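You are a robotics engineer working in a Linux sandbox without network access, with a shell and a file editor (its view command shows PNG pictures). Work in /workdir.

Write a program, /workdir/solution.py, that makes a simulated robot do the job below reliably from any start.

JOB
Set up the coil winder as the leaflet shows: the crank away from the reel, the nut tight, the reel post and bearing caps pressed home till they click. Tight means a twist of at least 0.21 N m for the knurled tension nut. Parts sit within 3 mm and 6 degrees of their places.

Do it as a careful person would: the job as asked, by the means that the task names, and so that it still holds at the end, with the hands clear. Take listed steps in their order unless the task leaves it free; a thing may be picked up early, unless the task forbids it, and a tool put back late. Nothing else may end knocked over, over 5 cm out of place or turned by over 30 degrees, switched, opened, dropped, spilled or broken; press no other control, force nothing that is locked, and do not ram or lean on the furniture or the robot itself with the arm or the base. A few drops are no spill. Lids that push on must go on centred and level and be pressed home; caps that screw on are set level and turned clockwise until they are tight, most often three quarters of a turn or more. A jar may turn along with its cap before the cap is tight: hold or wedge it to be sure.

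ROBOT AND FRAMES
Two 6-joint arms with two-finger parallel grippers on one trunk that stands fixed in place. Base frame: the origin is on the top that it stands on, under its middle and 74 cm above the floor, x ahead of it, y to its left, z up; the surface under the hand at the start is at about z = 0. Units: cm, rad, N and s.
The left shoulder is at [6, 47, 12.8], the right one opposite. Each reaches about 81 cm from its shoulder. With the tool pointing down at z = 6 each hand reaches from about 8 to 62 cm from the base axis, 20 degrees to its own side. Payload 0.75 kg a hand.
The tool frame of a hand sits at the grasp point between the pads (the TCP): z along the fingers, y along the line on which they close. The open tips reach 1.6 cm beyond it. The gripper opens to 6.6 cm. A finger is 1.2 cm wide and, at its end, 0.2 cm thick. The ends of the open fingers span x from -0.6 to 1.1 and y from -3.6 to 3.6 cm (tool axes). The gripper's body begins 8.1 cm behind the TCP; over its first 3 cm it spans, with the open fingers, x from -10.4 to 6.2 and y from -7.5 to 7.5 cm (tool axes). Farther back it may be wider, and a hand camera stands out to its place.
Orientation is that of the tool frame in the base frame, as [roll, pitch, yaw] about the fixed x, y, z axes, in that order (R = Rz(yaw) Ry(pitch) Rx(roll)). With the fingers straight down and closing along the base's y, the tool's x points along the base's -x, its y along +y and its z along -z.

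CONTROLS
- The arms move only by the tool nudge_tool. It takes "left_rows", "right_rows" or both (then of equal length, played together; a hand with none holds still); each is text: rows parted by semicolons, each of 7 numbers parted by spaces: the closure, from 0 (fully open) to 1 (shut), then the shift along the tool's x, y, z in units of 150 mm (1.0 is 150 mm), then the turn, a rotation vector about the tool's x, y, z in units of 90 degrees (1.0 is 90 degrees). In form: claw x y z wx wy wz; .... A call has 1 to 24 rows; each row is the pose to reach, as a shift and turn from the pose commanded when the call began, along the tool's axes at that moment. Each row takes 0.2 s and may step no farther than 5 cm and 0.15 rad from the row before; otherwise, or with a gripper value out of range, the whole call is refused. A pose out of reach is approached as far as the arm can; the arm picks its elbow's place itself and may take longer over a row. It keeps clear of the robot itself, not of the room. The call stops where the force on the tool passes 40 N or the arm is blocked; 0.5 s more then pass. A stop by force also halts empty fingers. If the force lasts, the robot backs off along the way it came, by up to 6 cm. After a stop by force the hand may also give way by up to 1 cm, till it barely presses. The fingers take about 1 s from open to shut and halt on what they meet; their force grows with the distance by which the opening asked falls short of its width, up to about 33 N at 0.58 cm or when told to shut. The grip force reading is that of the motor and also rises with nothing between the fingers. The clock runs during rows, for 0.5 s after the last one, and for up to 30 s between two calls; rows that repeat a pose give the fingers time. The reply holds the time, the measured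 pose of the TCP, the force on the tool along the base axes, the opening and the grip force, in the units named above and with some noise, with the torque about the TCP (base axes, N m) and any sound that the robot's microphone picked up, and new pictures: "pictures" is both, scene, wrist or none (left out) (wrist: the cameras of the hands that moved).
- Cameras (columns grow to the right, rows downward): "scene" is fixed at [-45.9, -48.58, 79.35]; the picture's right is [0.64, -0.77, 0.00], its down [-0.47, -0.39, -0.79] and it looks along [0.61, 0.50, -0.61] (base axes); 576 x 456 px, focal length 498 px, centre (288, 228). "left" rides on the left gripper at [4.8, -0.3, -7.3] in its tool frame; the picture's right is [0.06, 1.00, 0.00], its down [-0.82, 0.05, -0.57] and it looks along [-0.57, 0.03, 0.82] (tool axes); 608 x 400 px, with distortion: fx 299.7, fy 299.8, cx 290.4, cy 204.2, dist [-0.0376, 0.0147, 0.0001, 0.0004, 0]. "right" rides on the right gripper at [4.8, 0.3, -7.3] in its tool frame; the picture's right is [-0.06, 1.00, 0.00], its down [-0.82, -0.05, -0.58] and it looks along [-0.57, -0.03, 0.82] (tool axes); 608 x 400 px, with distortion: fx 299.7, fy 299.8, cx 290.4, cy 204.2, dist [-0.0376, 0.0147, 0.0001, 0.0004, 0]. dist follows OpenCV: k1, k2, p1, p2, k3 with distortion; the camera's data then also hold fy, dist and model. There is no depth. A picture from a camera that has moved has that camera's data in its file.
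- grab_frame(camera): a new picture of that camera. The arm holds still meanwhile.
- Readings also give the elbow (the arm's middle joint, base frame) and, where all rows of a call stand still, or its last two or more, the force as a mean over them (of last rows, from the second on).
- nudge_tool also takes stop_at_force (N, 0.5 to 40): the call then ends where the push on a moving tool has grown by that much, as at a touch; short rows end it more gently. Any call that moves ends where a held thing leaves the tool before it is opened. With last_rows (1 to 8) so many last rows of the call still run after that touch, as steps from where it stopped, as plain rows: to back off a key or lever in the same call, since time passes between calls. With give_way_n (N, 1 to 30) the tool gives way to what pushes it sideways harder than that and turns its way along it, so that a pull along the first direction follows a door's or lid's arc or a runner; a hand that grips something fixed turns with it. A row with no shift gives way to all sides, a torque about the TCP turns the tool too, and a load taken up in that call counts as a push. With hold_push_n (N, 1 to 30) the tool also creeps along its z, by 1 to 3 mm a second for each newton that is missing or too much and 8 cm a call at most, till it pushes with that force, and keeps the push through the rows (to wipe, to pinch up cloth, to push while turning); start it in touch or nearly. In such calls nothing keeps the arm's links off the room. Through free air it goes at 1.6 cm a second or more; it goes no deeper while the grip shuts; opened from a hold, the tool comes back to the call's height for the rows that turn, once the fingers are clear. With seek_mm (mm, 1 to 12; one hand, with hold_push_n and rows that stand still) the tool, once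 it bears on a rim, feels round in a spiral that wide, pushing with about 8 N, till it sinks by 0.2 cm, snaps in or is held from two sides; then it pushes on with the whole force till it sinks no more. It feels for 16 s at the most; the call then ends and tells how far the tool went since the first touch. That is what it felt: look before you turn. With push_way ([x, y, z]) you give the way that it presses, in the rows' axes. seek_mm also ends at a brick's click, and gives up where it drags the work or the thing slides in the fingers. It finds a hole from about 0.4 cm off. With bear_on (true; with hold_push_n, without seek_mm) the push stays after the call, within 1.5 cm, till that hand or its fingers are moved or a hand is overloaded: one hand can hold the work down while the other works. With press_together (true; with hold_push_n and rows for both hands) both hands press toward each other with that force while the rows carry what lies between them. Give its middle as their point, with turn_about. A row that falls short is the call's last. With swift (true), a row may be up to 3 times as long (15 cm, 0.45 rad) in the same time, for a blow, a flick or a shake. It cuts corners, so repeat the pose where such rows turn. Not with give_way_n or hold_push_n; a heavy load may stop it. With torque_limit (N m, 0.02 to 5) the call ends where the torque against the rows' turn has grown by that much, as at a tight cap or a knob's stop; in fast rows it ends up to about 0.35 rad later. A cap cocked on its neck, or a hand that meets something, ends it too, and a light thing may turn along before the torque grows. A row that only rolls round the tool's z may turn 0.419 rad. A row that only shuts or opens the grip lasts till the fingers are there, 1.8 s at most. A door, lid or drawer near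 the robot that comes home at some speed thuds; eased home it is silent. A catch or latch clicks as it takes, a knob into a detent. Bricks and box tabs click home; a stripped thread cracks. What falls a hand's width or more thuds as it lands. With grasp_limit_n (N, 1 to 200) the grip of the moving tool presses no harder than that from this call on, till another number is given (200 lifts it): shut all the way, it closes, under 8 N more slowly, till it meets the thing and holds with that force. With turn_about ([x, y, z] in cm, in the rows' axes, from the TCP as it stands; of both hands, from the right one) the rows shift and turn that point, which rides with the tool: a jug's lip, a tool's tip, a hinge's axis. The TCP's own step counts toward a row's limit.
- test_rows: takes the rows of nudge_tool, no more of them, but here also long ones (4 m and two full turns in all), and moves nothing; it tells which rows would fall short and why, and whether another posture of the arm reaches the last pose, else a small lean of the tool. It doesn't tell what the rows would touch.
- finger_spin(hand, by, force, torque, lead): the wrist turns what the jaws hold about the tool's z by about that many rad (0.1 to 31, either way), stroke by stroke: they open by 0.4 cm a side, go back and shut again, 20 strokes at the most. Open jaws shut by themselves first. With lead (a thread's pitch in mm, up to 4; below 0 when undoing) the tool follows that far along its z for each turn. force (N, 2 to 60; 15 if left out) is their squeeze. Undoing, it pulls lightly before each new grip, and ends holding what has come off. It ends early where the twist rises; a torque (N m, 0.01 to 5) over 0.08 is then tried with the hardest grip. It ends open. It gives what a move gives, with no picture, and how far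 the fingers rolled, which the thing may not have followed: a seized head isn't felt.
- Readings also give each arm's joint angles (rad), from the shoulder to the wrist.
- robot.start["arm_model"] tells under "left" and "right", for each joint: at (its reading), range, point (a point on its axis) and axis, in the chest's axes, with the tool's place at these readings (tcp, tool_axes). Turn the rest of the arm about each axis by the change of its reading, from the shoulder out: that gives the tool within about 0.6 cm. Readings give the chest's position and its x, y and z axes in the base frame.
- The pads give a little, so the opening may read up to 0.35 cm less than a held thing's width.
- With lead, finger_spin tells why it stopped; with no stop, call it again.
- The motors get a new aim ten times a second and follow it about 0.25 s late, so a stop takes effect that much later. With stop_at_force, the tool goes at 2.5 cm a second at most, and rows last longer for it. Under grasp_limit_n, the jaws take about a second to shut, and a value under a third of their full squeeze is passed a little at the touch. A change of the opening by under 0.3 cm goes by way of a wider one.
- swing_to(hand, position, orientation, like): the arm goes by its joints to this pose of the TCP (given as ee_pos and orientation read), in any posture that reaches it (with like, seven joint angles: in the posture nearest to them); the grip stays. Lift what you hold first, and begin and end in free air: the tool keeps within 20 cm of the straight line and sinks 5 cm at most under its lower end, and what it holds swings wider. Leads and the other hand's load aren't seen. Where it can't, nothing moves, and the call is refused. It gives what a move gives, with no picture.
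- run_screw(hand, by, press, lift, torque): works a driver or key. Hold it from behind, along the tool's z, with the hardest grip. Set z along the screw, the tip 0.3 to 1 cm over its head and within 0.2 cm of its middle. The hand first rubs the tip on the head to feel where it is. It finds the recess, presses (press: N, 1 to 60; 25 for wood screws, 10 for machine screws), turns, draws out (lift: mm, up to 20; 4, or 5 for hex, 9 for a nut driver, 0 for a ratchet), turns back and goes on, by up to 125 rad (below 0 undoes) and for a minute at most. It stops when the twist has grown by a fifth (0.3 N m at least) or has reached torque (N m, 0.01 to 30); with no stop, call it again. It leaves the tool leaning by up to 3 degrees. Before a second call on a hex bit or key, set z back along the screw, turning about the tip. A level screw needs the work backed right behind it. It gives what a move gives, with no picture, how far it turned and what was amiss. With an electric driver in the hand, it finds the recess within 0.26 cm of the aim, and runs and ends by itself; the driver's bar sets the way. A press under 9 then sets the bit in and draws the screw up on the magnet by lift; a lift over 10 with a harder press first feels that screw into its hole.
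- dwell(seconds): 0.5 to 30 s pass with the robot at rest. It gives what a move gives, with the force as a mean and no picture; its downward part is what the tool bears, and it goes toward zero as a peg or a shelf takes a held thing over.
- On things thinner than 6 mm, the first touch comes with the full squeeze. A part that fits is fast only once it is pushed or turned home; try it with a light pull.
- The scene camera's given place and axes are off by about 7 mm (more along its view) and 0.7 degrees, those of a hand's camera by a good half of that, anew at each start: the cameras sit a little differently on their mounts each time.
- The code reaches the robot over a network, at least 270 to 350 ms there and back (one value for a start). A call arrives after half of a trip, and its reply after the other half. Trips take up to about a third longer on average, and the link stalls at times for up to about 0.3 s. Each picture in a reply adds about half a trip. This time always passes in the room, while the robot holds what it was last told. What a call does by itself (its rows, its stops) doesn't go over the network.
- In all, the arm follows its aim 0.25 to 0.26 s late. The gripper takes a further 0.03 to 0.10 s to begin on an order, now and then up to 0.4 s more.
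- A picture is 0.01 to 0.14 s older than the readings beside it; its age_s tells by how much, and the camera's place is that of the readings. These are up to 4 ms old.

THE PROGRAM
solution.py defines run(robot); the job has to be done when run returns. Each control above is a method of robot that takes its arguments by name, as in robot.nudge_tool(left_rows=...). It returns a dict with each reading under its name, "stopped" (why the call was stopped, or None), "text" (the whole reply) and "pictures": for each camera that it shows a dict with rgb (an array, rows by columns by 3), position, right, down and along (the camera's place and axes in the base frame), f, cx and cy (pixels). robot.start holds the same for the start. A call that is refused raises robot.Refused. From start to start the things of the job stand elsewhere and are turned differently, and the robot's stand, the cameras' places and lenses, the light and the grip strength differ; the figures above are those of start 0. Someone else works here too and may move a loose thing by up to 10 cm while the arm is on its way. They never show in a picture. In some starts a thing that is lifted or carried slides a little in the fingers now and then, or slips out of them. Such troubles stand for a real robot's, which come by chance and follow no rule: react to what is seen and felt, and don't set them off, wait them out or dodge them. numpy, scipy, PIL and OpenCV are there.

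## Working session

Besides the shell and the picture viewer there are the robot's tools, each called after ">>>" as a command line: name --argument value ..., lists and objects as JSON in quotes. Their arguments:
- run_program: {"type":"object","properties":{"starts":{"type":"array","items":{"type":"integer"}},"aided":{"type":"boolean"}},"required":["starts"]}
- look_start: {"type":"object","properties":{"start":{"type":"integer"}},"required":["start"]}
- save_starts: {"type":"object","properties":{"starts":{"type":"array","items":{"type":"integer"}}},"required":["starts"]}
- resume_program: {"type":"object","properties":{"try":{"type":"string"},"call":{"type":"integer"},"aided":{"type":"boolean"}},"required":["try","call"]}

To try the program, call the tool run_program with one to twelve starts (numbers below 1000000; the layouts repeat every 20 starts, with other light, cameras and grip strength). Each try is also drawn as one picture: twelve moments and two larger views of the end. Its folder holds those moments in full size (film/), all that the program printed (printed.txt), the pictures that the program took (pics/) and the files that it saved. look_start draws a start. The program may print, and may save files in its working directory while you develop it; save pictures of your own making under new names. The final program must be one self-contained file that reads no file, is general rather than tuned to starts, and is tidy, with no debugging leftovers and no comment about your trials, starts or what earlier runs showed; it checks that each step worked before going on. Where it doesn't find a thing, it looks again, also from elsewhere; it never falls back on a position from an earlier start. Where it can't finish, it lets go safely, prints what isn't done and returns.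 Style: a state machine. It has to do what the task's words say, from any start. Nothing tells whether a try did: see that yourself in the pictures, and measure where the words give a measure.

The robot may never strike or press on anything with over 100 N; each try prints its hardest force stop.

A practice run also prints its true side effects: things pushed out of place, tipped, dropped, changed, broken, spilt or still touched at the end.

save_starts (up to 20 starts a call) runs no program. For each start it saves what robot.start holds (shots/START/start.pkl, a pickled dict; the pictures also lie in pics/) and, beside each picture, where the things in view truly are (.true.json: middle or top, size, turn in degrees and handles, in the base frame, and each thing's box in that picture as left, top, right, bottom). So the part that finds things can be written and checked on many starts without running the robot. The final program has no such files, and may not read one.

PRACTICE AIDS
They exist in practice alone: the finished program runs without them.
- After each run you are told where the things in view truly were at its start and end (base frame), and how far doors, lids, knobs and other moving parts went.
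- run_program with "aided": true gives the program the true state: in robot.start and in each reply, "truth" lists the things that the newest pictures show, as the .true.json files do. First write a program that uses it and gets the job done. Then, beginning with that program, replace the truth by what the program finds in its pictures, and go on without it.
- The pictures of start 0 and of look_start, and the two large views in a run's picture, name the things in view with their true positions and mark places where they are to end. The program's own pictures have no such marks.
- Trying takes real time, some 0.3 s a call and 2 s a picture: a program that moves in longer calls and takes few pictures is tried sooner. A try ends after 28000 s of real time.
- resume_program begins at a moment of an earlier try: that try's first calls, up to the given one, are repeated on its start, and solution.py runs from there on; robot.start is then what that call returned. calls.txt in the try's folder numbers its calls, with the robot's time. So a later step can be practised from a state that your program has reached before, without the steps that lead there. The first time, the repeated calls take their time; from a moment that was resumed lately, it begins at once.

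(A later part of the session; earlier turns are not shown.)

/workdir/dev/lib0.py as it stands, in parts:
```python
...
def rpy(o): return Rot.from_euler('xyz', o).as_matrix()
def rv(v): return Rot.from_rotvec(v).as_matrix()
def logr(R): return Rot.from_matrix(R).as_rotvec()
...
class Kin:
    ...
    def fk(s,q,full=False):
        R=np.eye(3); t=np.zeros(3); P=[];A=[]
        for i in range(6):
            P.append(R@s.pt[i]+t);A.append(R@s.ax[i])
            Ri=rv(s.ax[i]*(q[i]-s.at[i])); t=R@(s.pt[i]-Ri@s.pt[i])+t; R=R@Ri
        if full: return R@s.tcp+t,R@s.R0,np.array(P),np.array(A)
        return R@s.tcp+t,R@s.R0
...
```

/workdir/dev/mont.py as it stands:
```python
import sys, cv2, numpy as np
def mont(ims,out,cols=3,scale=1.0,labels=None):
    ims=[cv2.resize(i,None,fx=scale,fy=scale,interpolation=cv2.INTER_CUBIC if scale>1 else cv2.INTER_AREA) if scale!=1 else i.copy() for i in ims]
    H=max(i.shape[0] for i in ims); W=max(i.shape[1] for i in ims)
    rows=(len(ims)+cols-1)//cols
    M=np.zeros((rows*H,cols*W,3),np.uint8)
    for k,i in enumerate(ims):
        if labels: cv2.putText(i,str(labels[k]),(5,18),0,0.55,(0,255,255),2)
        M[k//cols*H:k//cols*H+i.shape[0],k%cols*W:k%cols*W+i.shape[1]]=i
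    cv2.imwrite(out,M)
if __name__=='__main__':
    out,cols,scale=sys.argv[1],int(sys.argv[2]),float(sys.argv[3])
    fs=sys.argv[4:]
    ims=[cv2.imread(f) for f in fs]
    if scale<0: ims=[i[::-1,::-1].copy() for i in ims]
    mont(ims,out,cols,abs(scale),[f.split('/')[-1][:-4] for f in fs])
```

```bash
cd /workdir; P=runs/004_start2/pics; ls $P/*.png | tr '\n' ' ' | sed "s#$P/##g"; F=($(ls $P/*left.png)); python3 dev/mont.py v/a.png 3 1 ${F[1]} ${F[2]} ${F[3]} ${F[4]} ${F[5]} ${F[6]} ${F[23]} ${F[24]} ${F[25]} ${F[26]} ${F[27]} ${F[28]}
```

```text
000_left.png 000_right.png 000_scene.png 003_right.png 005_right.png 006_right.png 008_right.png 009_right.png 010_right.png 012_right.png 013_right.png 015_right.png 016_right.png 018_right.png 019_right.png 021_right.png 022_right.png 024_right.png 025_right.png 027_right.png 028_right.png 030_right.png 031_right.png 033_right.png 034_right.png 035_right.png 037_right.png 038_right.png 040_right.png 041_right.png 043_right.png 044_right.png 045_left.png 047_left.png 048_left.png 050_left.png 051_left.png 053_left.png 054_left.png 055_left.png 057_left.png 058_left.png 059_left.png 061_left.png 062_left.png 063_left.png 065_left.png 066_left.png 068_left.png 069_left.png 070_left.png 072_left.png 073_left.png 074_left.png 076_left.png 077_left.png 078_left.png 079_left.png 081_left.png 082_left.png 083_left.png 
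```

View /workdir/v/a.png

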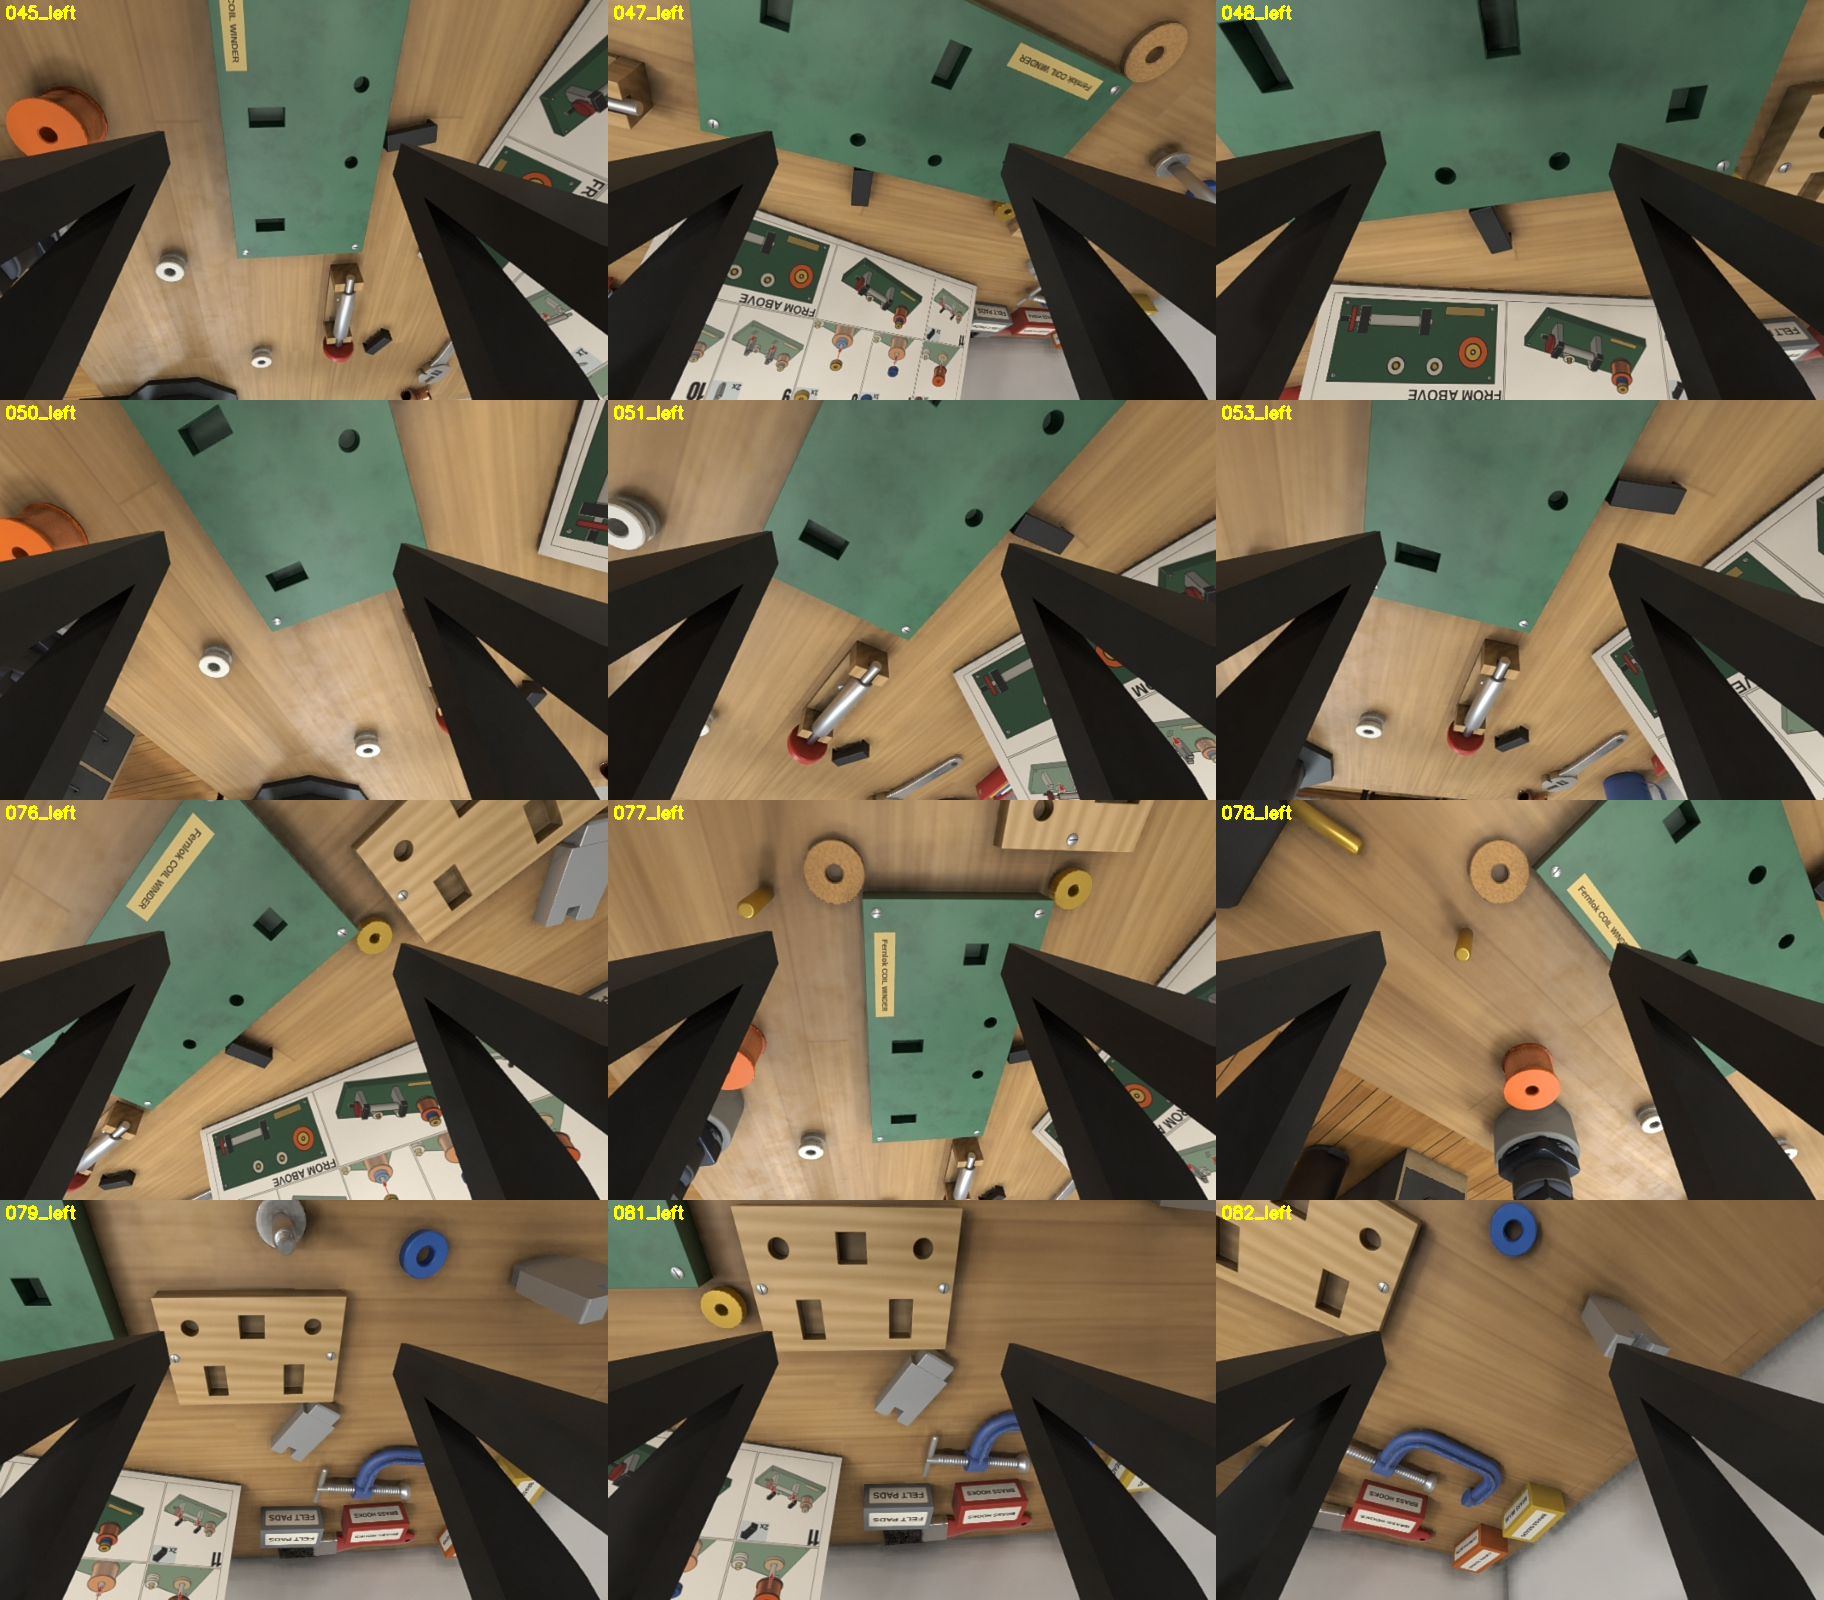

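```bash
cd /workdir; cat > dev/off.py <<'EOF'
import sys; sys.path.insert(0,'/workdir/dev')
from lib0 import *
from mont import mont
import cv2
np.set_printoptions(precision=3,suppress=True,linewidth=200)
def views(run):
    L=pickle.load(open(f'/workdir/runs/{run}/log.pkl','rb')); V=[]
    for i,l in enumerate(L):
        r=l[2]
        for h,c in r.get('pictures',{}).items():
            if h=='scene': continue
            V.append(dict(i=i,h=h,rgb=c['rgb'],C=np.array(c['position']),R=Rot.from_matrix(np.array([c['right'],c['down'],c['along']]).T).as_matrix(),r=r,q=np.array(r[h+'_joint angles'])[[0,1,3,4,5,6]],p=np.array(r[h+'_ee_pos']),Rt=rpy(r[h+'_orientation']),cmd=l[3][h] if len(l)>3 else None))
    return L,V
def proj(P,C,R):
    X=(np.asarray(P,float)-C)@R; z=np.maximum(X[...,2],1e-3); x=X[...,0]/z;y=X[...,1]/z; r2=x*x+y*y; k=1-0.0376*r2+0.0147*r2*r2
    xd=x*k+2*0.0001*x*y+0.0004*(r2+2*x*x); yd=y*k+0.0001*(r2+2*y*y)+2*0.0004*x*y
    return np.stack([299.7*xd+290.4,299.8*yd+204.2],-1)
def ray(uv,R):
    K=np.array([[299.7,0,290.4],[0,299.8,204.2],[0,0,1]]); n=cv2.undistortPoints(np.array(uv,float).reshape(-1,1,2),K,np.array([-0.0376,0.0147,0.0001,0.0004,0]))[:,0]
    return np.c_[n,np.ones(len(n))]@R.T
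def ortho(v,x0,x1,y0,y1,z,s=10,C=None,R=None):
    xs=np.arange(x1,x0,-1/s); ys=np.arange(y1,y0,-1/s); P=np.stack(np.broadcast_arrays(xs[:,None],ys[None],z),-1)
    uv=proj(P,v['C'] if C is None else C,v['R'] if R is None else R).astype(np.float32)
    return cv2.remap(v['rgb'][:,:,::-1],uv[...,0],uv[...,1],cv2.INTER_LINEAR)
EOF
cat > /tmp/t.py <<'EOF'
import sys; sys.path.insert(0,'dev')
from off import *
L,V=views('004_start2')
ims=[];lab=[]
for v in V[2:10]+V[31:37]+V[53:55]:
    im=ortho(v,12,40,-14,28,2.0)
    for k in range(0,420,50): im[:,k+30 if k+30<420 else 0]=255
    for k in range(0,280,50): im[k]=255
    ims.append(im);lab.append(f"{v['i']} {v['h']}")
mont(ims,'v/a.png',4,1,lab)
EOF
python3 /tmp/t.py
```

```text
(no output)
```

View /workdir/v/a.png

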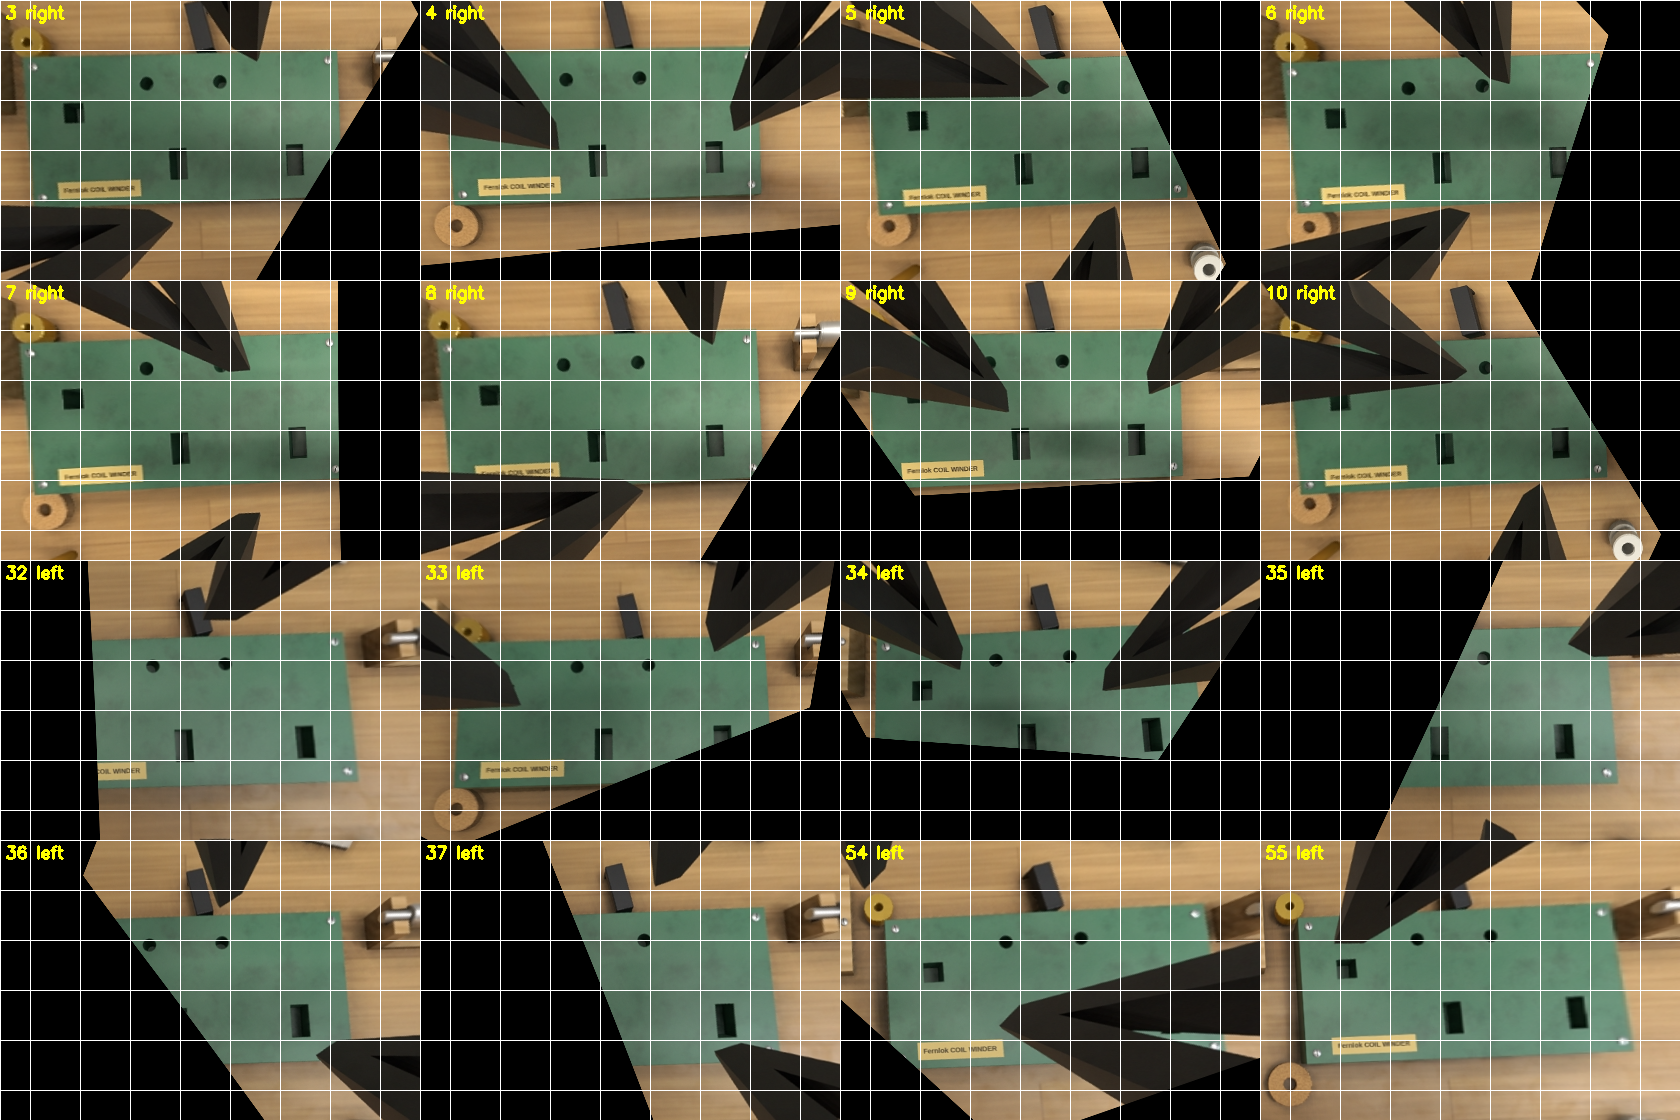

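```bash
cd /workdir; cat > dev/platefit.py <<'EOF'
from off import *
from scipy.optimize import least_squares
from scipy import ndimage as ndi
# geometry: half u, half v, post(u,v,h), pin1(u,v), pin2(u,v), r, up1(u,v), up2(u,v), hu,hv, label(u,v,hu,hv)
G0=np.array([7.5,15.5, 1.6,11,1.0, 4.45,3.6,4.45,-3.8,0.7, -3.5,0.6,-3.5,-11.1,1.6,0.9, -6.1,8.5,0.8,4.1])
def rect(u,v,hu,hv,nu,nv,m=0.12):
    P=[];N=[]
    for s in(-1,1):
        t=np.linspace(-1+m,1-m,nv); P.append(np.c_[t*0+u+s*hu,v+t*hv]);N+=[[s,0]]*nv
        t=np.linspace(-1+m,1-m,nu); P.append(np.c_[u+t*hu,t*0+v+s*hv]);N+=[[0,s]]*nu
    return np.vstack(P),np.array(N,float)
def circ(u,v,r,n=16):
    a=np.arange(n)*2*np.pi/n; N=np.c_[np.cos(a),np.sin(a)]; return N*r+[u,v],N
def model(g):
    parts=[rect(0,0,g[0],g[1],16,32,0.03),rect(g[2],g[3],g[4],g[4],5,5),circ(g[5],g[6],g[9]),circ(g[7],g[8],g[9]),rect(g[10],g[11],g[14],g[15],7,4),rect(g[12],g[13],g[14],g[15],7,4),rect(g[16],g[17],g[18],g[19],3,12)]
    P=np.vstack([p[0] for p in parts]); N=np.vstack([p[1]*(1 if i==0 else -1) for i,p in enumerate(parts)]); k=np.concatenate([[i]*len(p[0]) for i,p in enumerate(parts)])
    return np.c_[P,np.zeros(len(P))],np.c_[N,np.zeros(len(P))],k
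def prep(v):
    im=cv2.GaussianBlur(v['rgb'].astype(np.float32),(0,0),0.7); v['im']=im
    r,g,b=im[...,0],im[...,1],im[...,2]
    v['green']=(g>1.1*r)&(g>1.05*b)&(g>55)
    dark=(im.max(-1)<75)&~((g>1.15*r))
    lab,n=ndi.label(ndi.binary_opening(dark,iterations=2)); ids=set(lab[399,:100])|set(lab[399,500:])|set(lab[220:260,0])|set(lab[240:280,607]); ids.discard(0)
    v['fm']=ndi.binary_dilation(np.isin(lab,list(ids)),iterations=6)
def samp(im,uv): return cv2.remap(im,uv[...,0].astype(np.float32),uv[...,1].astype(np.float32),cv2.INTER_LINEAR,borderMode=cv2.BORDER_REPLICATE)
def search(v,C,R,g,w,coarse):
    P,N,k=model(g); uv=proj(P,C,R); T=np.cross([0,0,1],N); t=proj(P+0.01*T,C,R)-uv; t/=np.linalg.norm(t,axis=1)[:,None]+1e-12; n=np.c_[t[:,1],-t[:,0]]
    n*=np.sign(((proj(P+0.01*N,C,R)-uv)*n).sum(1))[:,None]
    s=np.arange(-w-1,w+1.1,0.5); U=uv[:,None]+s[None,:,None]*n[:,None]
    ok=(U[...,0]>1)&(U[...,0]<606)&(U[...,1]>1)&(U[...,1]<398)&(samp(v['fm'].astype(np.float32),U)<0.1)&(((P-C)@R)[:,2:3]>2)
    if coarse:
        a=samp(cv2.GaussianBlur(v['green'].astype(np.float32),(0,0),1),U); d=(a[:,:-2]-a[:,2:])*100
    else:
        a=samp(v['im'],U); d=np.linalg.norm(a[:,:-2]-a[:,2:],axis=-1)
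    d=d*ok[:,1:-1]; s=s[1:-1]
    j=np.argmax((d*np.exp(-0.5*(s/w)**2))[:,1:-1],1)+1; i=np.arange(len(j))
    for _ in range(2): j=np.clip(j+(d[i,j+1]>d[i,j])*1-(d[i,j-1]>d[i,j]),1,len(s)-2)
    a,b,c=d[i,j-1],d[i,j],d[i,j+1]; o=s[j]+0.5*np.clip(0.5*(a-c)/(a-2*b+c-1e-6),-1,1)
    good=(b>6)&(ok.all(1) if not coarse else ok[:,len(s)//2])
    return np.where(good)[0],(uv+o[:,None]*n)[good],n[good]
def fit(v,g,plate):
    # coarse shift
    Rp=rv([0,0,plate[2]]); C=Rp.T@(v['C']-[plate[0],plate[1],2]); R=Rp.T@v['R']
    xs=np.arange(-11,11,0.25);ys=np.arange(-19,19,0.25); P=np.stack(np.broadcast_arrays(xs[:,None],ys[None],0.),-1); uv=proj(P,C,R)
    ok=(uv[...,0]>0)&(uv[...,0]<607)&(uv[...,1]>0)&(uv[...,1]<399)&(samp(v['fm'].astype(np.float32),uv)<0.1)&(((P-C)@R)[...,2]>2)
    O=((samp(v['green'].astype(np.float32),uv)*2-1)*ok).astype(np.float32)
    u,w=P[...,0],P[...,1]; M=(abs(u)<g[0])&(abs(w)<g[1]); H=np.zeros_like(M)
    for a,b,c,d in((g[2],g[3],1,1),(g[5],g[6],.7,.7),(g[7],g[8],.7,.7),(g[10],g[11],1.6,.9),(g[12],g[13],1.6,.9),g[16:20]): H|=(abs(u-a)<c)&(abs(w-b)<d)
    T=(M*2.-1-H*6).astype(np.float32); sc=cv2.matchTemplate(np.pad(O,14),T,cv2.TM_CCORR); i,j=np.unravel_index(sc.argmax(),sc.shape)
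    C=C-[(i-14)*.25,(j-14)*.25,0]; C0,R0=C,R; x=np.zeros(6)
    for w,co in((20,1),(14,1),(10,1),(6,1),(4,0),(2,0),(2,0)):
        C,R=C0+x[:3],rv(x[3:])@R0
        idx,m,n=search(v,C,R,g,w,co); P=model(g)[0][idx]
        f=lambda x: np.r_[((proj(P,C0+x[:3],rv(x[3:])@R0)-m)*n).sum(1),x[:3]*0.2*co,x[3:]*5*co]
        s=least_squares(f,x,loss='cauchy',f_scale=w/5); x=s.x
    v['Cp'],v['Rp']=C0+x[:3],rv(x[3:])@R0; v['obs']=idx,m,n; v['res']=np.median(abs(s.fun)); v['inl']=(abs(s.fun[:-6])<1).mean()
def ba(V,g):
    from scipy.sparse import lil_matrix
    def f(x):
        gg=x[:len(g)]; P=model(gg)[0]; out=[[(gg[1]-g[1])*1000]]
        for k,v in enumerate(V):
            y=x[len(g)+6*k:][:6]; idx,m,n=v['obs']; out.append(((proj(P[idx],v['Cp']+y[:3],rv(y[3:]/20)@v['Rp'])-m)*n).sum(1))
        return np.concatenate(out)
    x=np.r_[g,np.zeros(6*len(V))]
    for it in range(8):
        r=f(x); J=np.zeros((len(r),len(x)))
        for i in range(len(g)): d=x.copy(); d[i]+=1e-4; J[:,i]=(f(d)-r)/1e-4
        for j in range(6):
            d=x.copy(); d[len(g)+j::6]+=1e-4; c=(f(d)-r)/1e-4; o=1
            for k,v in enumerate(V): n=len(v['obs'][0]); J[o:o+n,len(g)+6*k+j]=c[o:o+n]; o+=n
        w=1/(1+(r/0.4)**2); x=x-np.linalg.solve(J.T@(J*w[:,None])+1e-6*np.eye(len(x)),J.T@(w*r))
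    for k,v in enumerate(V):
        y=x[len(g)+6*k:][:6]; v['Cp']=v['Cp']+y[:3]; v['Rp']=rv(y[3:]/20)@v['Rp']
    print('ba',np.median(abs(r))); return x[:len(g)]
if __name__=='__main__':
    A={}
    for run,pl in(('004_start2',(27.2,9.6,0.02)),('004_start3',(27.2,-0.4,0.0)),('004_start12',(27.2,9.6,0.0))):
        L,V=views(run); V=[v for v in V if 3<=v['i']<=26 or 32<=v['i']<=55]; g=G0 if not A else g
        for v in V: prep(v)
        for it in range(2):
            for v in V: fit(v,g,pl)
            g=ba([v for v in V if v['inl']>0.6],g); print(g)
        print([(v['i'],len(v['obs'][0]),round(float(v['inl']),2)) for v in V if v['inl']<0.9])
        A[run]=[{k:v[k] for k in('i','h','C','R','q','p','Rt','Cp','Rp','inl','obs','cmd')}|{'F':v['r'][v['h']+'_force'],'M':v['r'][v['h']+'_moment']} for v in V],g,L[0][2]['arm_model']
    pickle.dump(A,open('/tmp/A.pkl','wb'))
EOF
cd dev; time python3 platefit.py
```

```text
ba 0.13456495795337606
[  7.428  15.5     1.833  10.968   0.977   4.54    3.709   4.538  -3.543   0.654  -3.512   0.981  -3.521 -10.783   1.591   0.879  -5.821   8.886   0.836   4.062]
ba 0.11340680661114555
[  7.421  15.5     1.85   10.965   0.973   4.542   3.723   4.539  -3.519   0.657  -3.514   1.023  -3.528 -10.752   1.59    0.88   -5.799   8.93    0.836   4.056]
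[]
ba 0.14480665492457273
[  7.422  15.5     1.85   10.961   0.969   4.542   3.719   4.541  -3.523   0.645  -3.512   1.027  -3.528 -10.751   1.584   0.873  -5.796   8.919   0.839   4.056]
ba 0.143060663105272
[  7.423  15.5     1.85   10.961   0.97    4.543   3.72    4.543  -3.524   0.645  -3.512   1.027  -3.528 -10.752   1.583   0.873  -5.796   8.918   0.839   4.057]
[(25, 95, 0.8)]
ba 0.1112506727635439
[  7.42   15.5     1.855  10.963   0.969   4.547   3.724   4.542  -3.517   0.649  -3.511   1.024  -3.525 -10.756   1.585   0.872  -5.793   8.933   0.838   4.058]
ba 0.10921578386517355
[  7.419  15.5     1.855  10.963   0.969   4.546   3.723   4.541  -3.518   0.649  -3.51    1.024  -3.525 -10.756   1.585   0.872  -5.793   8.932   0.838   4.058]
[]
real	0m22.883s
user	0m26.738s
sys	0m0.517s
```

```bash
cd /workdir/dev; cat > errfit.py <<'EOF'
from off import *
from scipy.optimize import least_squares
A=pickle.load(open('/tmp/A.pkl','rb'))
for run,pl in(('004_start2',(27.2,9.6,0.02)),('004_start3',(27.2,-0.4,0.0)),('004_start12',(27.2,9.6,0.0))):
    V,g,am=A[run]
    if run!='004_start2': continue
    for v in V:
        C=v['Cp']+[pl[0],pl[1],2]; R=v['Rp']
        dR=R@v['R'].T; w=np.degrees(logr(dR)); tcp=C+dR@(v['p']-v['C'])
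        print(v['i'],v['h'][0],v['q'].round(2),'dC',(C-v['C']).round(2),'dT',(tcp-v['p']).round(2),'w',w.round(1))
EOF
python3 errfit.py
```

```text
3 r [ 1.25  0.64  0.69 -0.02  1.83  0.16] dC [0.37 1.22 0.77] dT [0.29 0.89 0.56] w [-1.8  1.9 -2.2]
4 r [1.23 0.53 0.92 0.1  1.6  1.08] dC [0.34 1.28 0.72] dT [0.08 0.9  0.51] w [-1.7  2.3 -2.3]
5 r [ 1.17  0.64  0.92 -0.02  1.59 -0.9 ] dC [0.6  1.03 0.4 ] dT [0.58 0.93 0.34] w [-1.5  1.8 -2.7]
6 r [ 1.14  0.6   1.    0.12  1.52 -0.2 ] dC [0.55 1.03 0.55] dT [0.51 0.8  0.38] w [-1.6  2.2 -2.5]
7 r [ 1.2   0.54  1.05 -0.01  1.58 -0.44] dC [0.43 1.06 0.48] dT [0.42 0.85 0.35] w [-1.6  1.9 -2.8]
8 r [ 1.29  0.5   1.06 -0.13  1.61  0.22] dC [0.21 1.19 0.63] dT [0.16 0.8  0.41] w [-1.7  1.8 -2.9]
9 r [ 1.24  0.76  0.68 -0.02  1.72  1.12] dC [0.44 1.32 0.51] dT [0.19 0.92 0.34] w [-1.5  2.  -2.5]
10 r [ 1.14  0.75  0.72  0.02  1.73 -1.03] dC [0.7  1.06 0.41] dT [0.66 0.98 0.39] w [-1.5  1.6 -2.5]
11 r [ 1.26  0.61  0.87 -0.01  1.7   1.3 ] dC [0.26 1.37 0.53] dT [-0.    0.95  0.41] w [-1.6  1.8 -2.6]
12 r [ 1.34  0.64  0.89 -0.16  1.72  0.5 ] dC [0.23 1.28 0.49] dT [0.15 0.84 0.3 ] w [-1.7  1.6 -3. ]
13 r [ 1.26  0.52  0.96 -0.02  1.7   1.1 ] dC [0.22 1.29 0.65] dT [-0.01  0.87  0.49] w [-1.6  1.9 -2.6]
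14 r [ 1.26  0.42  1.39 -0.17  1.21 -1.08] dC [0.4  0.82 0.16] dT [0.46 0.75 0.11] w [-1.4  1.5 -3.5]
15 r [ 1.22  0.48  1.02 -0.02  1.65 -0.3 ] dC [0.36 1.09 0.71] dT [0.33 0.84 0.55] w [-1.8  1.9 -2.6]
16 r [1.   0.7  0.88 0.28 1.72 0.32] dC [0.85 1.08 0.76] dT [0.65 0.81 0.63] w [-1.6  2.3 -2.2]
17 r [ 1.22  0.6   0.85 -0.01  1.71  1.45] dC [0.39 1.33 0.61] dT [0.07 0.95 0.49] w [-1.4  2.  -2.5]
18 r [1.15 0.5  1.1  0.05 1.51 0.18] dC [0.42 1.09 0.67] dT [0.34 0.77 0.45] w [-1.5  2.2 -2.7]
19 r [ 1.23  0.61  0.88 -0.01  1.67  1.43] dC [0.39 1.34 0.55] dT [0.09 0.95 0.42] w [-1.5  2.  -2.6]
20 r [ 1.36  0.6   1.11 -0.29  1.39  0.21] dC [0.22 1.11 0.2 ] dT [ 0.31  0.69 -0.03] w [-1.5  1.6 -3.5]
21 r [ 1.22  0.78  0.72 -0.02  1.66 -1.05] dC [0.63 1.1  0.26] dT [0.6  1.03 0.23] w [-1.6  1.6 -2.6]
22 r [1.12 0.47 1.02 0.14 1.6  1.  ] dC [0.45 1.2  0.89] dT [0.17 0.84 0.7 ] w [-1.4  2.4 -2.4]
23 r [ 1.26  0.59  0.86 -0.01  1.71  1.52] dC [0.29 1.33 0.56] dT [-0.02  0.95  0.45] w [-1.5  1.9 -2.5]
24 r [ 1.25  0.63  0.82 -0.09  1.75  0.47] dC [0.33 1.23 0.63] dT [0.21 0.83 0.43] w [-1.6  1.8 -2.7]
25 r [ 0.93 -0.12  1.88 -0.02  1.39  0.14] dC [-1.33  2.82  1.37] dT [-1.11  2.29  1.26] w [-2.2 -0.2 -3.9]
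26 r [ 1.01 -0.3   2.06 -0.01  1.39 -0.56] dC [-0.04  0.43  0.9 ] dT [-0.05  0.27  0.79] w [-1.1  2.1 -3.2]
32 l [ 1.1   0.06  1.56 -0.01  1.53 -0.49] dC [ 0.38  0.49 -0.37] dT [ 0.82  0.56 -0.39] w [ 0.7 -4.5 -1.7]
33 l [ 1.26  0.45  1.12 -0.12  1.69  1.58] dC [ 0.21  1.34 -0.62] dT [ 0.78  1.15 -0.23] w [-0.4 -4.4 -1.6]
34 l [ 1.1   0.3   1.54 -0.02  1.33  0.96] dC [ 0.53  1.28 -1.07] dT [ 1.05  1.08 -0.69] w [ 0.4 -4.3 -2.8]
35 l [ 1.06  0.46  1.12  0.1   1.63 -1.01] dC [-0.2   0.07 -0.46] dT [ 0.29  0.24 -0.74] w [ 0.9 -4.8 -1.4]
36 l [ 1.18  0.4   1.25 -0.01  1.52  0.18] dC [ 0.42  0.46 -0.78] dT [ 0.88  0.39 -0.55] w [ 0.2 -4.5 -1.9]
37 l [ 1.07  0.31  1.4   0.06  1.37 -0.19] dC [ 0.49  0.34 -0.76] dT [ 0.85  0.34 -0.67] w [ 0.6 -4.5 -2.1]
38 l [ 1.17  0.36  1.35 -0.01  1.45  0.83] dC [ 0.45  0.97 -0.94] dT [ 0.96  0.79 -0.55] w [ 0.1 -4.5 -2.2]
39 l [ 1.28  0.25  1.37 -0.14  1.6   1.39] dC [ 0.41  1.31 -0.54] dT [ 0.94  1.08 -0.11] w [-0.4 -4.4 -1.8]
40 l [ 1.21  0.46  1.18 -0.02  1.52  1.4 ] dC [ 0.16  1.16 -0.9 ] dT [ 0.76  0.98 -0.51] w [-0.2 -4.5 -1.8]
41 l [1.08 0.61 1.   0.14 1.74 1.04] dC [ 0.08  1.17 -1.33] dT [ 0.73  1.15 -1.05] w [ 0.5 -4.5 -1.5]
42 l [ 1.14  0.38  1.15 -0.02  1.64 -0.72] dC [ 0.01  0.14 -0.4 ] dT [ 0.52  0.2  -0.49] w [ 0.3 -4.7 -1.4]
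43 l [ 1.22  0.54  1.12 -0.21  1.83 -0.34] dC [ 0.15  0.57 -0.73] dT [ 0.76  0.52 -0.63] w [-0.  -4.4 -2.1]
44 l [ 1.23  0.54  1.02 -0.01  1.62  1.31] dC [ 0.16  1.04 -0.92] dT [ 0.74  0.89 -0.52] w [-0.2 -4.5 -1.4]
45 l [ 1.31  0.3   1.46 -0.22  1.32 -0.95] dC [-0.29 -0.23 -0.16] dT [ 0.14 -0.23 -0.22] w [-0.4 -4.4 -2.6]
46 l [ 1.12  0.22  1.59 -0.02  1.36  0.88] dC [ 0.56  1.3  -1.02] dT [ 1.07  1.1  -0.64] w [ 0.3 -4.4 -2.6]
47 l [ 1.11  0.22  1.52 -0.08  1.45 -0.81] dC [ 0.2  0.3 -0.5] dT [ 0.65  0.39 -0.59] w [ 0.5 -4.5 -2.3]
48 l [ 1.01  0.15  1.62 -0.02  1.4  -0.92] dC [ 0.23  0.42 -0.53] dT [ 0.65  0.58 -0.69] w [ 0.9 -4.5 -2.4]
49 l [ 1.19  0.57  1.02 -0.04  1.82  0.05] dC [ 0.18  0.57 -0.91] dT [ 0.76  0.53 -0.74] w [ 0.2 -4.5 -1.6]
50 l [ 1.23  0.48  1.18 -0.01  1.51  1.12] dC [ 0.26  0.99 -0.98] dT [ 0.81  0.79 -0.58] w [-0.2 -4.4 -2. ]
51 l [ 1.03  0.32  1.29  0.13  1.53 -0.23] dC [ 0.39  0.43 -0.78] dT [ 0.81  0.5  -0.75] w [ 0.8 -4.5 -1.5]
52 l [ 1.08  0.26  1.57 -0.01  1.33  0.45] dC [ 0.63  0.93 -1.03] dT [ 1.09  0.81 -0.72] w [ 0.6 -4.5 -2.6]
53 l [ 1.36  0.29  1.5  -0.34  1.48 -0.46] dC [ 0.13  0.05 -0.31] dT [ 0.55 -0.1  -0.17] w [-0.6 -4.2 -2.9]
54 l [ 0.92 -0.12  1.88 -0.01  1.39  0.13] dC [ 0.94  1.5  -0.71] dT [ 1.34  1.5  -0.5 ] w [ 1.3 -4.2 -2.4]
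55 l [ 1.   -0.3   2.05 -0.01  1.39 -0.56] dC [ 0.56  1.1  -0.46] dT [ 0.94  1.2  -0.49] w [ 1.  -4.4 -2.3]
```

```bash
cd /workdir/dev; cat > errfit.py <<'EOF'
from off import *
from scipy.optimize import least_squares
A=pickle.load(open('/tmp/A.pkl','rb'))
def grav(k,q):
    p,R,P,Ax=k.fk(q,True)
    ms=[(0.8,(P[1]+P[2])/2+0.15*(P[2]-P[1]),1),(0.32,(P[2]+P[3])/2,2),(0.41,(P[3]+P[4])/2,3),(0.12,(P[4]+P[5])/2,4),(0.55,P[5]+0.3*(p-P[5])-1.5*R[:,0],5)]
    return np.array([sum(Ax[j]@np.cross((c-P[j])/100,[0,0,-9.81*m]) for m,c,l in ms if l>=j) for j in range(6)])
names=dict(off=6,ct=3,cr=3,g=3,bt=3,br=2,bl=6,ln=3,gs=3)
def pose(k,v,x):
    dq=x['off']+np.r_[0,x['g'][0],x['g'][1],x['g'][2],x['g'][2],0]*v['tau']+x['bl']*v['sg']+np.r_[0,x['gs'][0],x['gs'][1],0,x['gs'][2],0]*np.tanh(v['tau']/0.05)
    p,R,P,Ax=k.fk(v['q']+np.radians(dq),True); p0,R0=k.fk(v['q']); p=p+v['p']-p0
    p=p+x['ln'][0]*(P[2]-P[1])/30+x['ln'][1]*(P[4]-P[2])/30
    Rb=rv(np.radians(np.r_[x['br'],0])); p=Rb@(p-P[1])+P[1]+x['bt']; R=Rb@R
    dR=R@R0.T
    return p+dR@(v['C']-v['p'])+R@x['ct'],dR@v['R']@rv(np.radians(x['cr']))
def fit(run,pl,use,show=False):
    V,g,am=A[run]; K={h:Kin(am[h]) for h in am}
    for a,b in zip(V,V[1:]): b['sg']=np.sign(b['q']-a['q'])
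    V=[v for v in V if v['inl']>0.85 and v['i'] not in(3,25,26,32)]
    for v in V: v['tau']=grav(K[v['h']],v['q'])
    def un(x):
        o=5;D={}
        for h in K:
            D[h]={n:np.zeros(c) for n,c in names.items()}
            for n in use: D[h][n]=x[o:o+names[n]]; o+=names[n]
        return D
    def f(x):
        D=un(x); out=[]; Rp=rv([0,0,x[2]])
        for v in V:
            C,R=pose(K[v['h']],v,D[v['h']]); Cm=Rp@v['Cp']*x[4]+[x[0],x[1],x[3]]; Rm=Rp@v['Rp']
            out+=[*((C+R[:,2]*20-Cm-Rm[:,2]*20)*10),*(np.degrees(logr(R@Rm.T))*4)]
        return np.r_[out,x[5:]*0.1,(x[3]-2)*1]
    s=least_squares(f,np.r_[pl,2,1,np.zeros(2*sum(names[n] for n in use))],loss='soft_l1'); r=s.fun[:6*len(V)].reshape(-1,6)
    print(run,use,'plate',s.x[:5],'rms mm',r[:,:3].std(0),'deg',r[:,3:].std(0)/4)
    for h,d in un(s.x).items(): print('   ',h,{n:d[n].round(2).tolist() for n in use})
    if show:
        for v,e in zip(V,r): print(v['i'],v['q'].round(2),v['tau'].round(2),e.round(1))
if __name__=='__main__':
  for run,pl in(('004_start2',(27.2,9.6,0.02)),('004_start3',(27.2,-0.4,0.0)),('004_start12',(27.2,9.6,0.0))):
    for use in(['off','ct'],['off','ct','cr'],['off','ct','cr','br','bt'],['off','ct','cr','br','bt','g']): fit(run,pl,use)
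EOF
time python3 errfit.py
```

```text
004_start2 ['off', 'ct'] plate [26.965  7.998 -0.011  2.217  0.967] rms mm [0.417 0.439 0.578] deg [0.143 0.144 0.06 ]
    left {'off': [2.06, 0.24, -0.37, -4.28, -1.45, -0.02], 'ct': [-0.69, 0.27, 1.14]}
    right {'off': [-0.78, 1.32, -1.32, 1.4, 2.13, 2.55], 'ct': [0.07, -0.12, -0.37]}
004_start2 ['off', 'ct', 'cr'] plate [27.042  8.004 -0.009  2.205  0.967] rms mm [0.398 0.437 0.575] deg [0.095 0.082 0.063]
    left {'off': [2.0, 0.18, -0.31, -4.34, -1.56, 0.98], 'ct': [-0.73, 0.35, 1.13], 'cr': [0.17, -0.6, 0.79]}
    right {'off': [-0.83, 1.2, -1.18, 1.33, 1.95, 2.65], 'ct': [-0.0, -0.13, -0.37], 'cr': [0.24, 0.08, -0.22]}
004_start2 ['off', 'ct', 'cr', 'br', 'bt'] plate [27.014  8.312  0.007  2.007  0.967] rms mm [0.119 0.141 0.203] deg [0.045 0.061 0.028]
    left {'off': [0.87, -0.37, -0.34, -4.6, -1.32, -0.03], 'ct': [-0.72, 0.31, 1.09], 'cr': [0.13, -0.11, 0.11], 'br': [0.23, 0.41], 'bt': [-0.85, -0.24, -0.42]}
    right {'off': [-0.33, 0.83, -0.17, 2.16, 1.65, 0.45], 'ct': [-0.05, -0.02, -0.35], 'cr': [0.26, -0.9, 1.27], 'br': [-0.04, -0.98], 'bt': [0.85, 0.24, -0.27]}
004_start2 ['off', 'ct', 'cr', 'br', 'bt', 'g'] plate [27.022  8.307  0.007  2.007  0.967] rms mm [0.122 0.141 0.201] deg [0.046 0.059 0.028]
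    left {'off': [0.87, -0.24, -0.24, -4.6, -1.32, -0.03], 'ct': [-0.72, 0.31, 1.1], 'cr': [0.12, -0.1, 0.11], 'br': [0.21, 0.4], 'bt': [-0.86, -0.22, -0.39], 'g': [-0.01, -0.04, 0.02]}
    right {'off': [-0.33, 0.82, -0.25, 2.16, 1.64, 0.43], 'ct': [-0.05, -0.02, -0.38], 'cr': [0.26, -0.9, 1.28], 'br': [-0.13, -0.95], 'bt': [0.86, 0.22, -0.27], 'g': [-0.01, 0.02, -0.09]}
004_start3 ['off', 'ct'] plate [27.552 -1.621  0.006  2.254  0.966] rms mm [0.281 0.242 0.311] deg [0.122 0.127 0.056]
    left {'off': [0.5, 0.3, 0.04, -3.12, -0.2, 0.82], 'ct': [-0.56, 0.34, 0.98]}
    right {'off': [0.92, 0.47, -0.38, -1.98, -1.65, -2.33], 'ct': [-0.37, 0.07, 0.41]}
004_start3 ['off', 'ct', 'cr'] plate [27.526 -1.633  0.006  2.214  0.966] rms mm [0.293 0.256 0.317] deg [0.065 0.086 0.059]
    left {'off': [0.59, 0.33, 0.06, -3.22, -0.21, -0.69], 'ct': [-0.56, 0.27, 0.98], 'cr': [0.01, 0.76, -1.37]}
    right {'off': [0.99, 0.53, -0.37, -2.04, -1.63, -1.25], 'ct': [-0.33, -0.04, 0.4], 'cr': [-0.11, 0.66, -0.71]}
004_start3 ['off', 'ct', 'cr', 'br', 'bt'] plate [27.417 -1.65   0.005  2.007  0.965] rms mm [0.184 0.17  0.21 ] deg [0.053 0.08  0.041]
    left {'off': [0.6, -0.3, 0.06, -2.9, 0.01, -0.28], 'ct': [-0.56, 0.32, 0.94], 'cr': [0.0, 0.47, -1.03], 'br': [0.53, -0.18], 'bt': [0.05, -0.07, -0.45]}
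    right {'off': [0.87, 0.43, -0.13, -1.68, -1.65, -0.17], 'ct': [-0.35, -0.14, 0.47], 'cr': [-0.1, 1.37, -1.67], 'br': [-0.03, -0.41], 'bt': [-0.05, 0.07, -0.23]}
004_start3 ['off', 'ct', 'cr', 'br', 'bt', 'g'] plate [27.429 -1.633  0.005  2.008  0.965] rms mm [0.185 0.166 0.203] deg [0.05  0.081 0.042]
    left {'off': [0.6, -0.41, -0.17, -2.91, 0.03, -0.39], 'ct': [-0.56, 0.31, 0.88], 'cr': [0.01, 0.54, -1.12], 'br': [0.61, -0.14], 'bt': [0.06, -0.05, -0.52], 'g': [0.0, 0.07, -0.18]}
    right {'off': [0.85, 0.49, -0.4, -1.68, -1.67, -0.16], 'ct': [-0.34, -0.14, 0.42], 'cr': [-0.09, 1.38, -1.68], 'br': [-0.13, -0.37], 'bt': [-0.06, 0.05, -0.24], 'g': [-0.01, 0.06, -0.17]}
004_start12 ['off', 'ct'] plate [27.065  7.844 -0.01   2.288  0.968] rms mm [0.172 0.146 0.179] deg [0.158 0.145 0.039]
    left {'off': [1.2, 0.44, -0.41, -1.97, -0.92, 1.61], 'ct': [0.1, 0.11, -0.09]}
    right {'off': [-0.59, 0.1, -0.3, 0.89, 0.64, 1.47], 'ct': [0.57, -0.1, -0.23]}
004_start12 ['off', 'ct', 'cr'] plate [27.064  7.863 -0.01   2.319  0.967] rms mm [0.153 0.121 0.163] deg [0.054 0.093 0.033]
    left {'off': [1.07, 0.41, -0.43, -1.79, -0.88, 0.46], 'ct': [0.11, -0.06, -0.07], 'cr': [-0.08, 0.85, -0.7]}
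    right {'off': [-0.59, -0.01, -0.2, 0.9, 0.53, 1.34], 'ct': [0.52, -0.07, -0.23], 'cr': [0.15, -0.13, 0.02]}
004_start12 ['off', 'ct', 'cr', 'br', 'bt'] plate [27.078  7.942 -0.004  2.007  0.967] rms mm [0.12  0.109 0.153] deg [0.054 0.09  0.028]
    left {'off': [0.74, 0.11, -0.44, -1.73, -0.76, 0.38], 'ct': [0.12, -0.06, -0.11], 'cr': [-0.09, 0.86, -0.74], 'br': [0.2, 0.01], 'bt': [-0.17, -0.08, -0.45]}
    right {'off': [-0.46, -0.35, -0.01, 0.89, 0.46, 0.74], 'ct': [0.52, -0.03, -0.17], 'cr': [0.14, -0.38, 0.37], 'br': [-0.21, 0.08], 'bt': [0.17, 0.08, -0.27]}
004_start12 ['off', 'ct', 'cr', 'br', 'bt', 'g'] plate [27.082  7.942 -0.005  2.009  0.967] rms mm [0.123 0.113 0.154] deg [0.05  0.09  0.028]
    left {'off': [0.77, -0.03, -0.28, -1.73, -0.75, 0.47], 'ct': [0.12, -0.05, -0.18], 'cr': [-0.08, 0.81, -0.67], 'br': [0.29, 0.06], 'bt': [-0.14, -0.08, -0.52], 'g': [0.0, -0.04, -0.17]}
    right {'off': [-0.49, -0.69, -0.26, 0.9, 0.46, 0.73], 'ct': [0.53, -0.04, -0.29], 'cr': [0.16, -0.37, 0.38], 'br': [-0.62, 0.23], 'bt': [0.14, 0.08, -0.37], 'g': [-0.01, 0.07, -0.41]}
real	1m40.264s
user	1m50.071s
sys	0m0.162s
```

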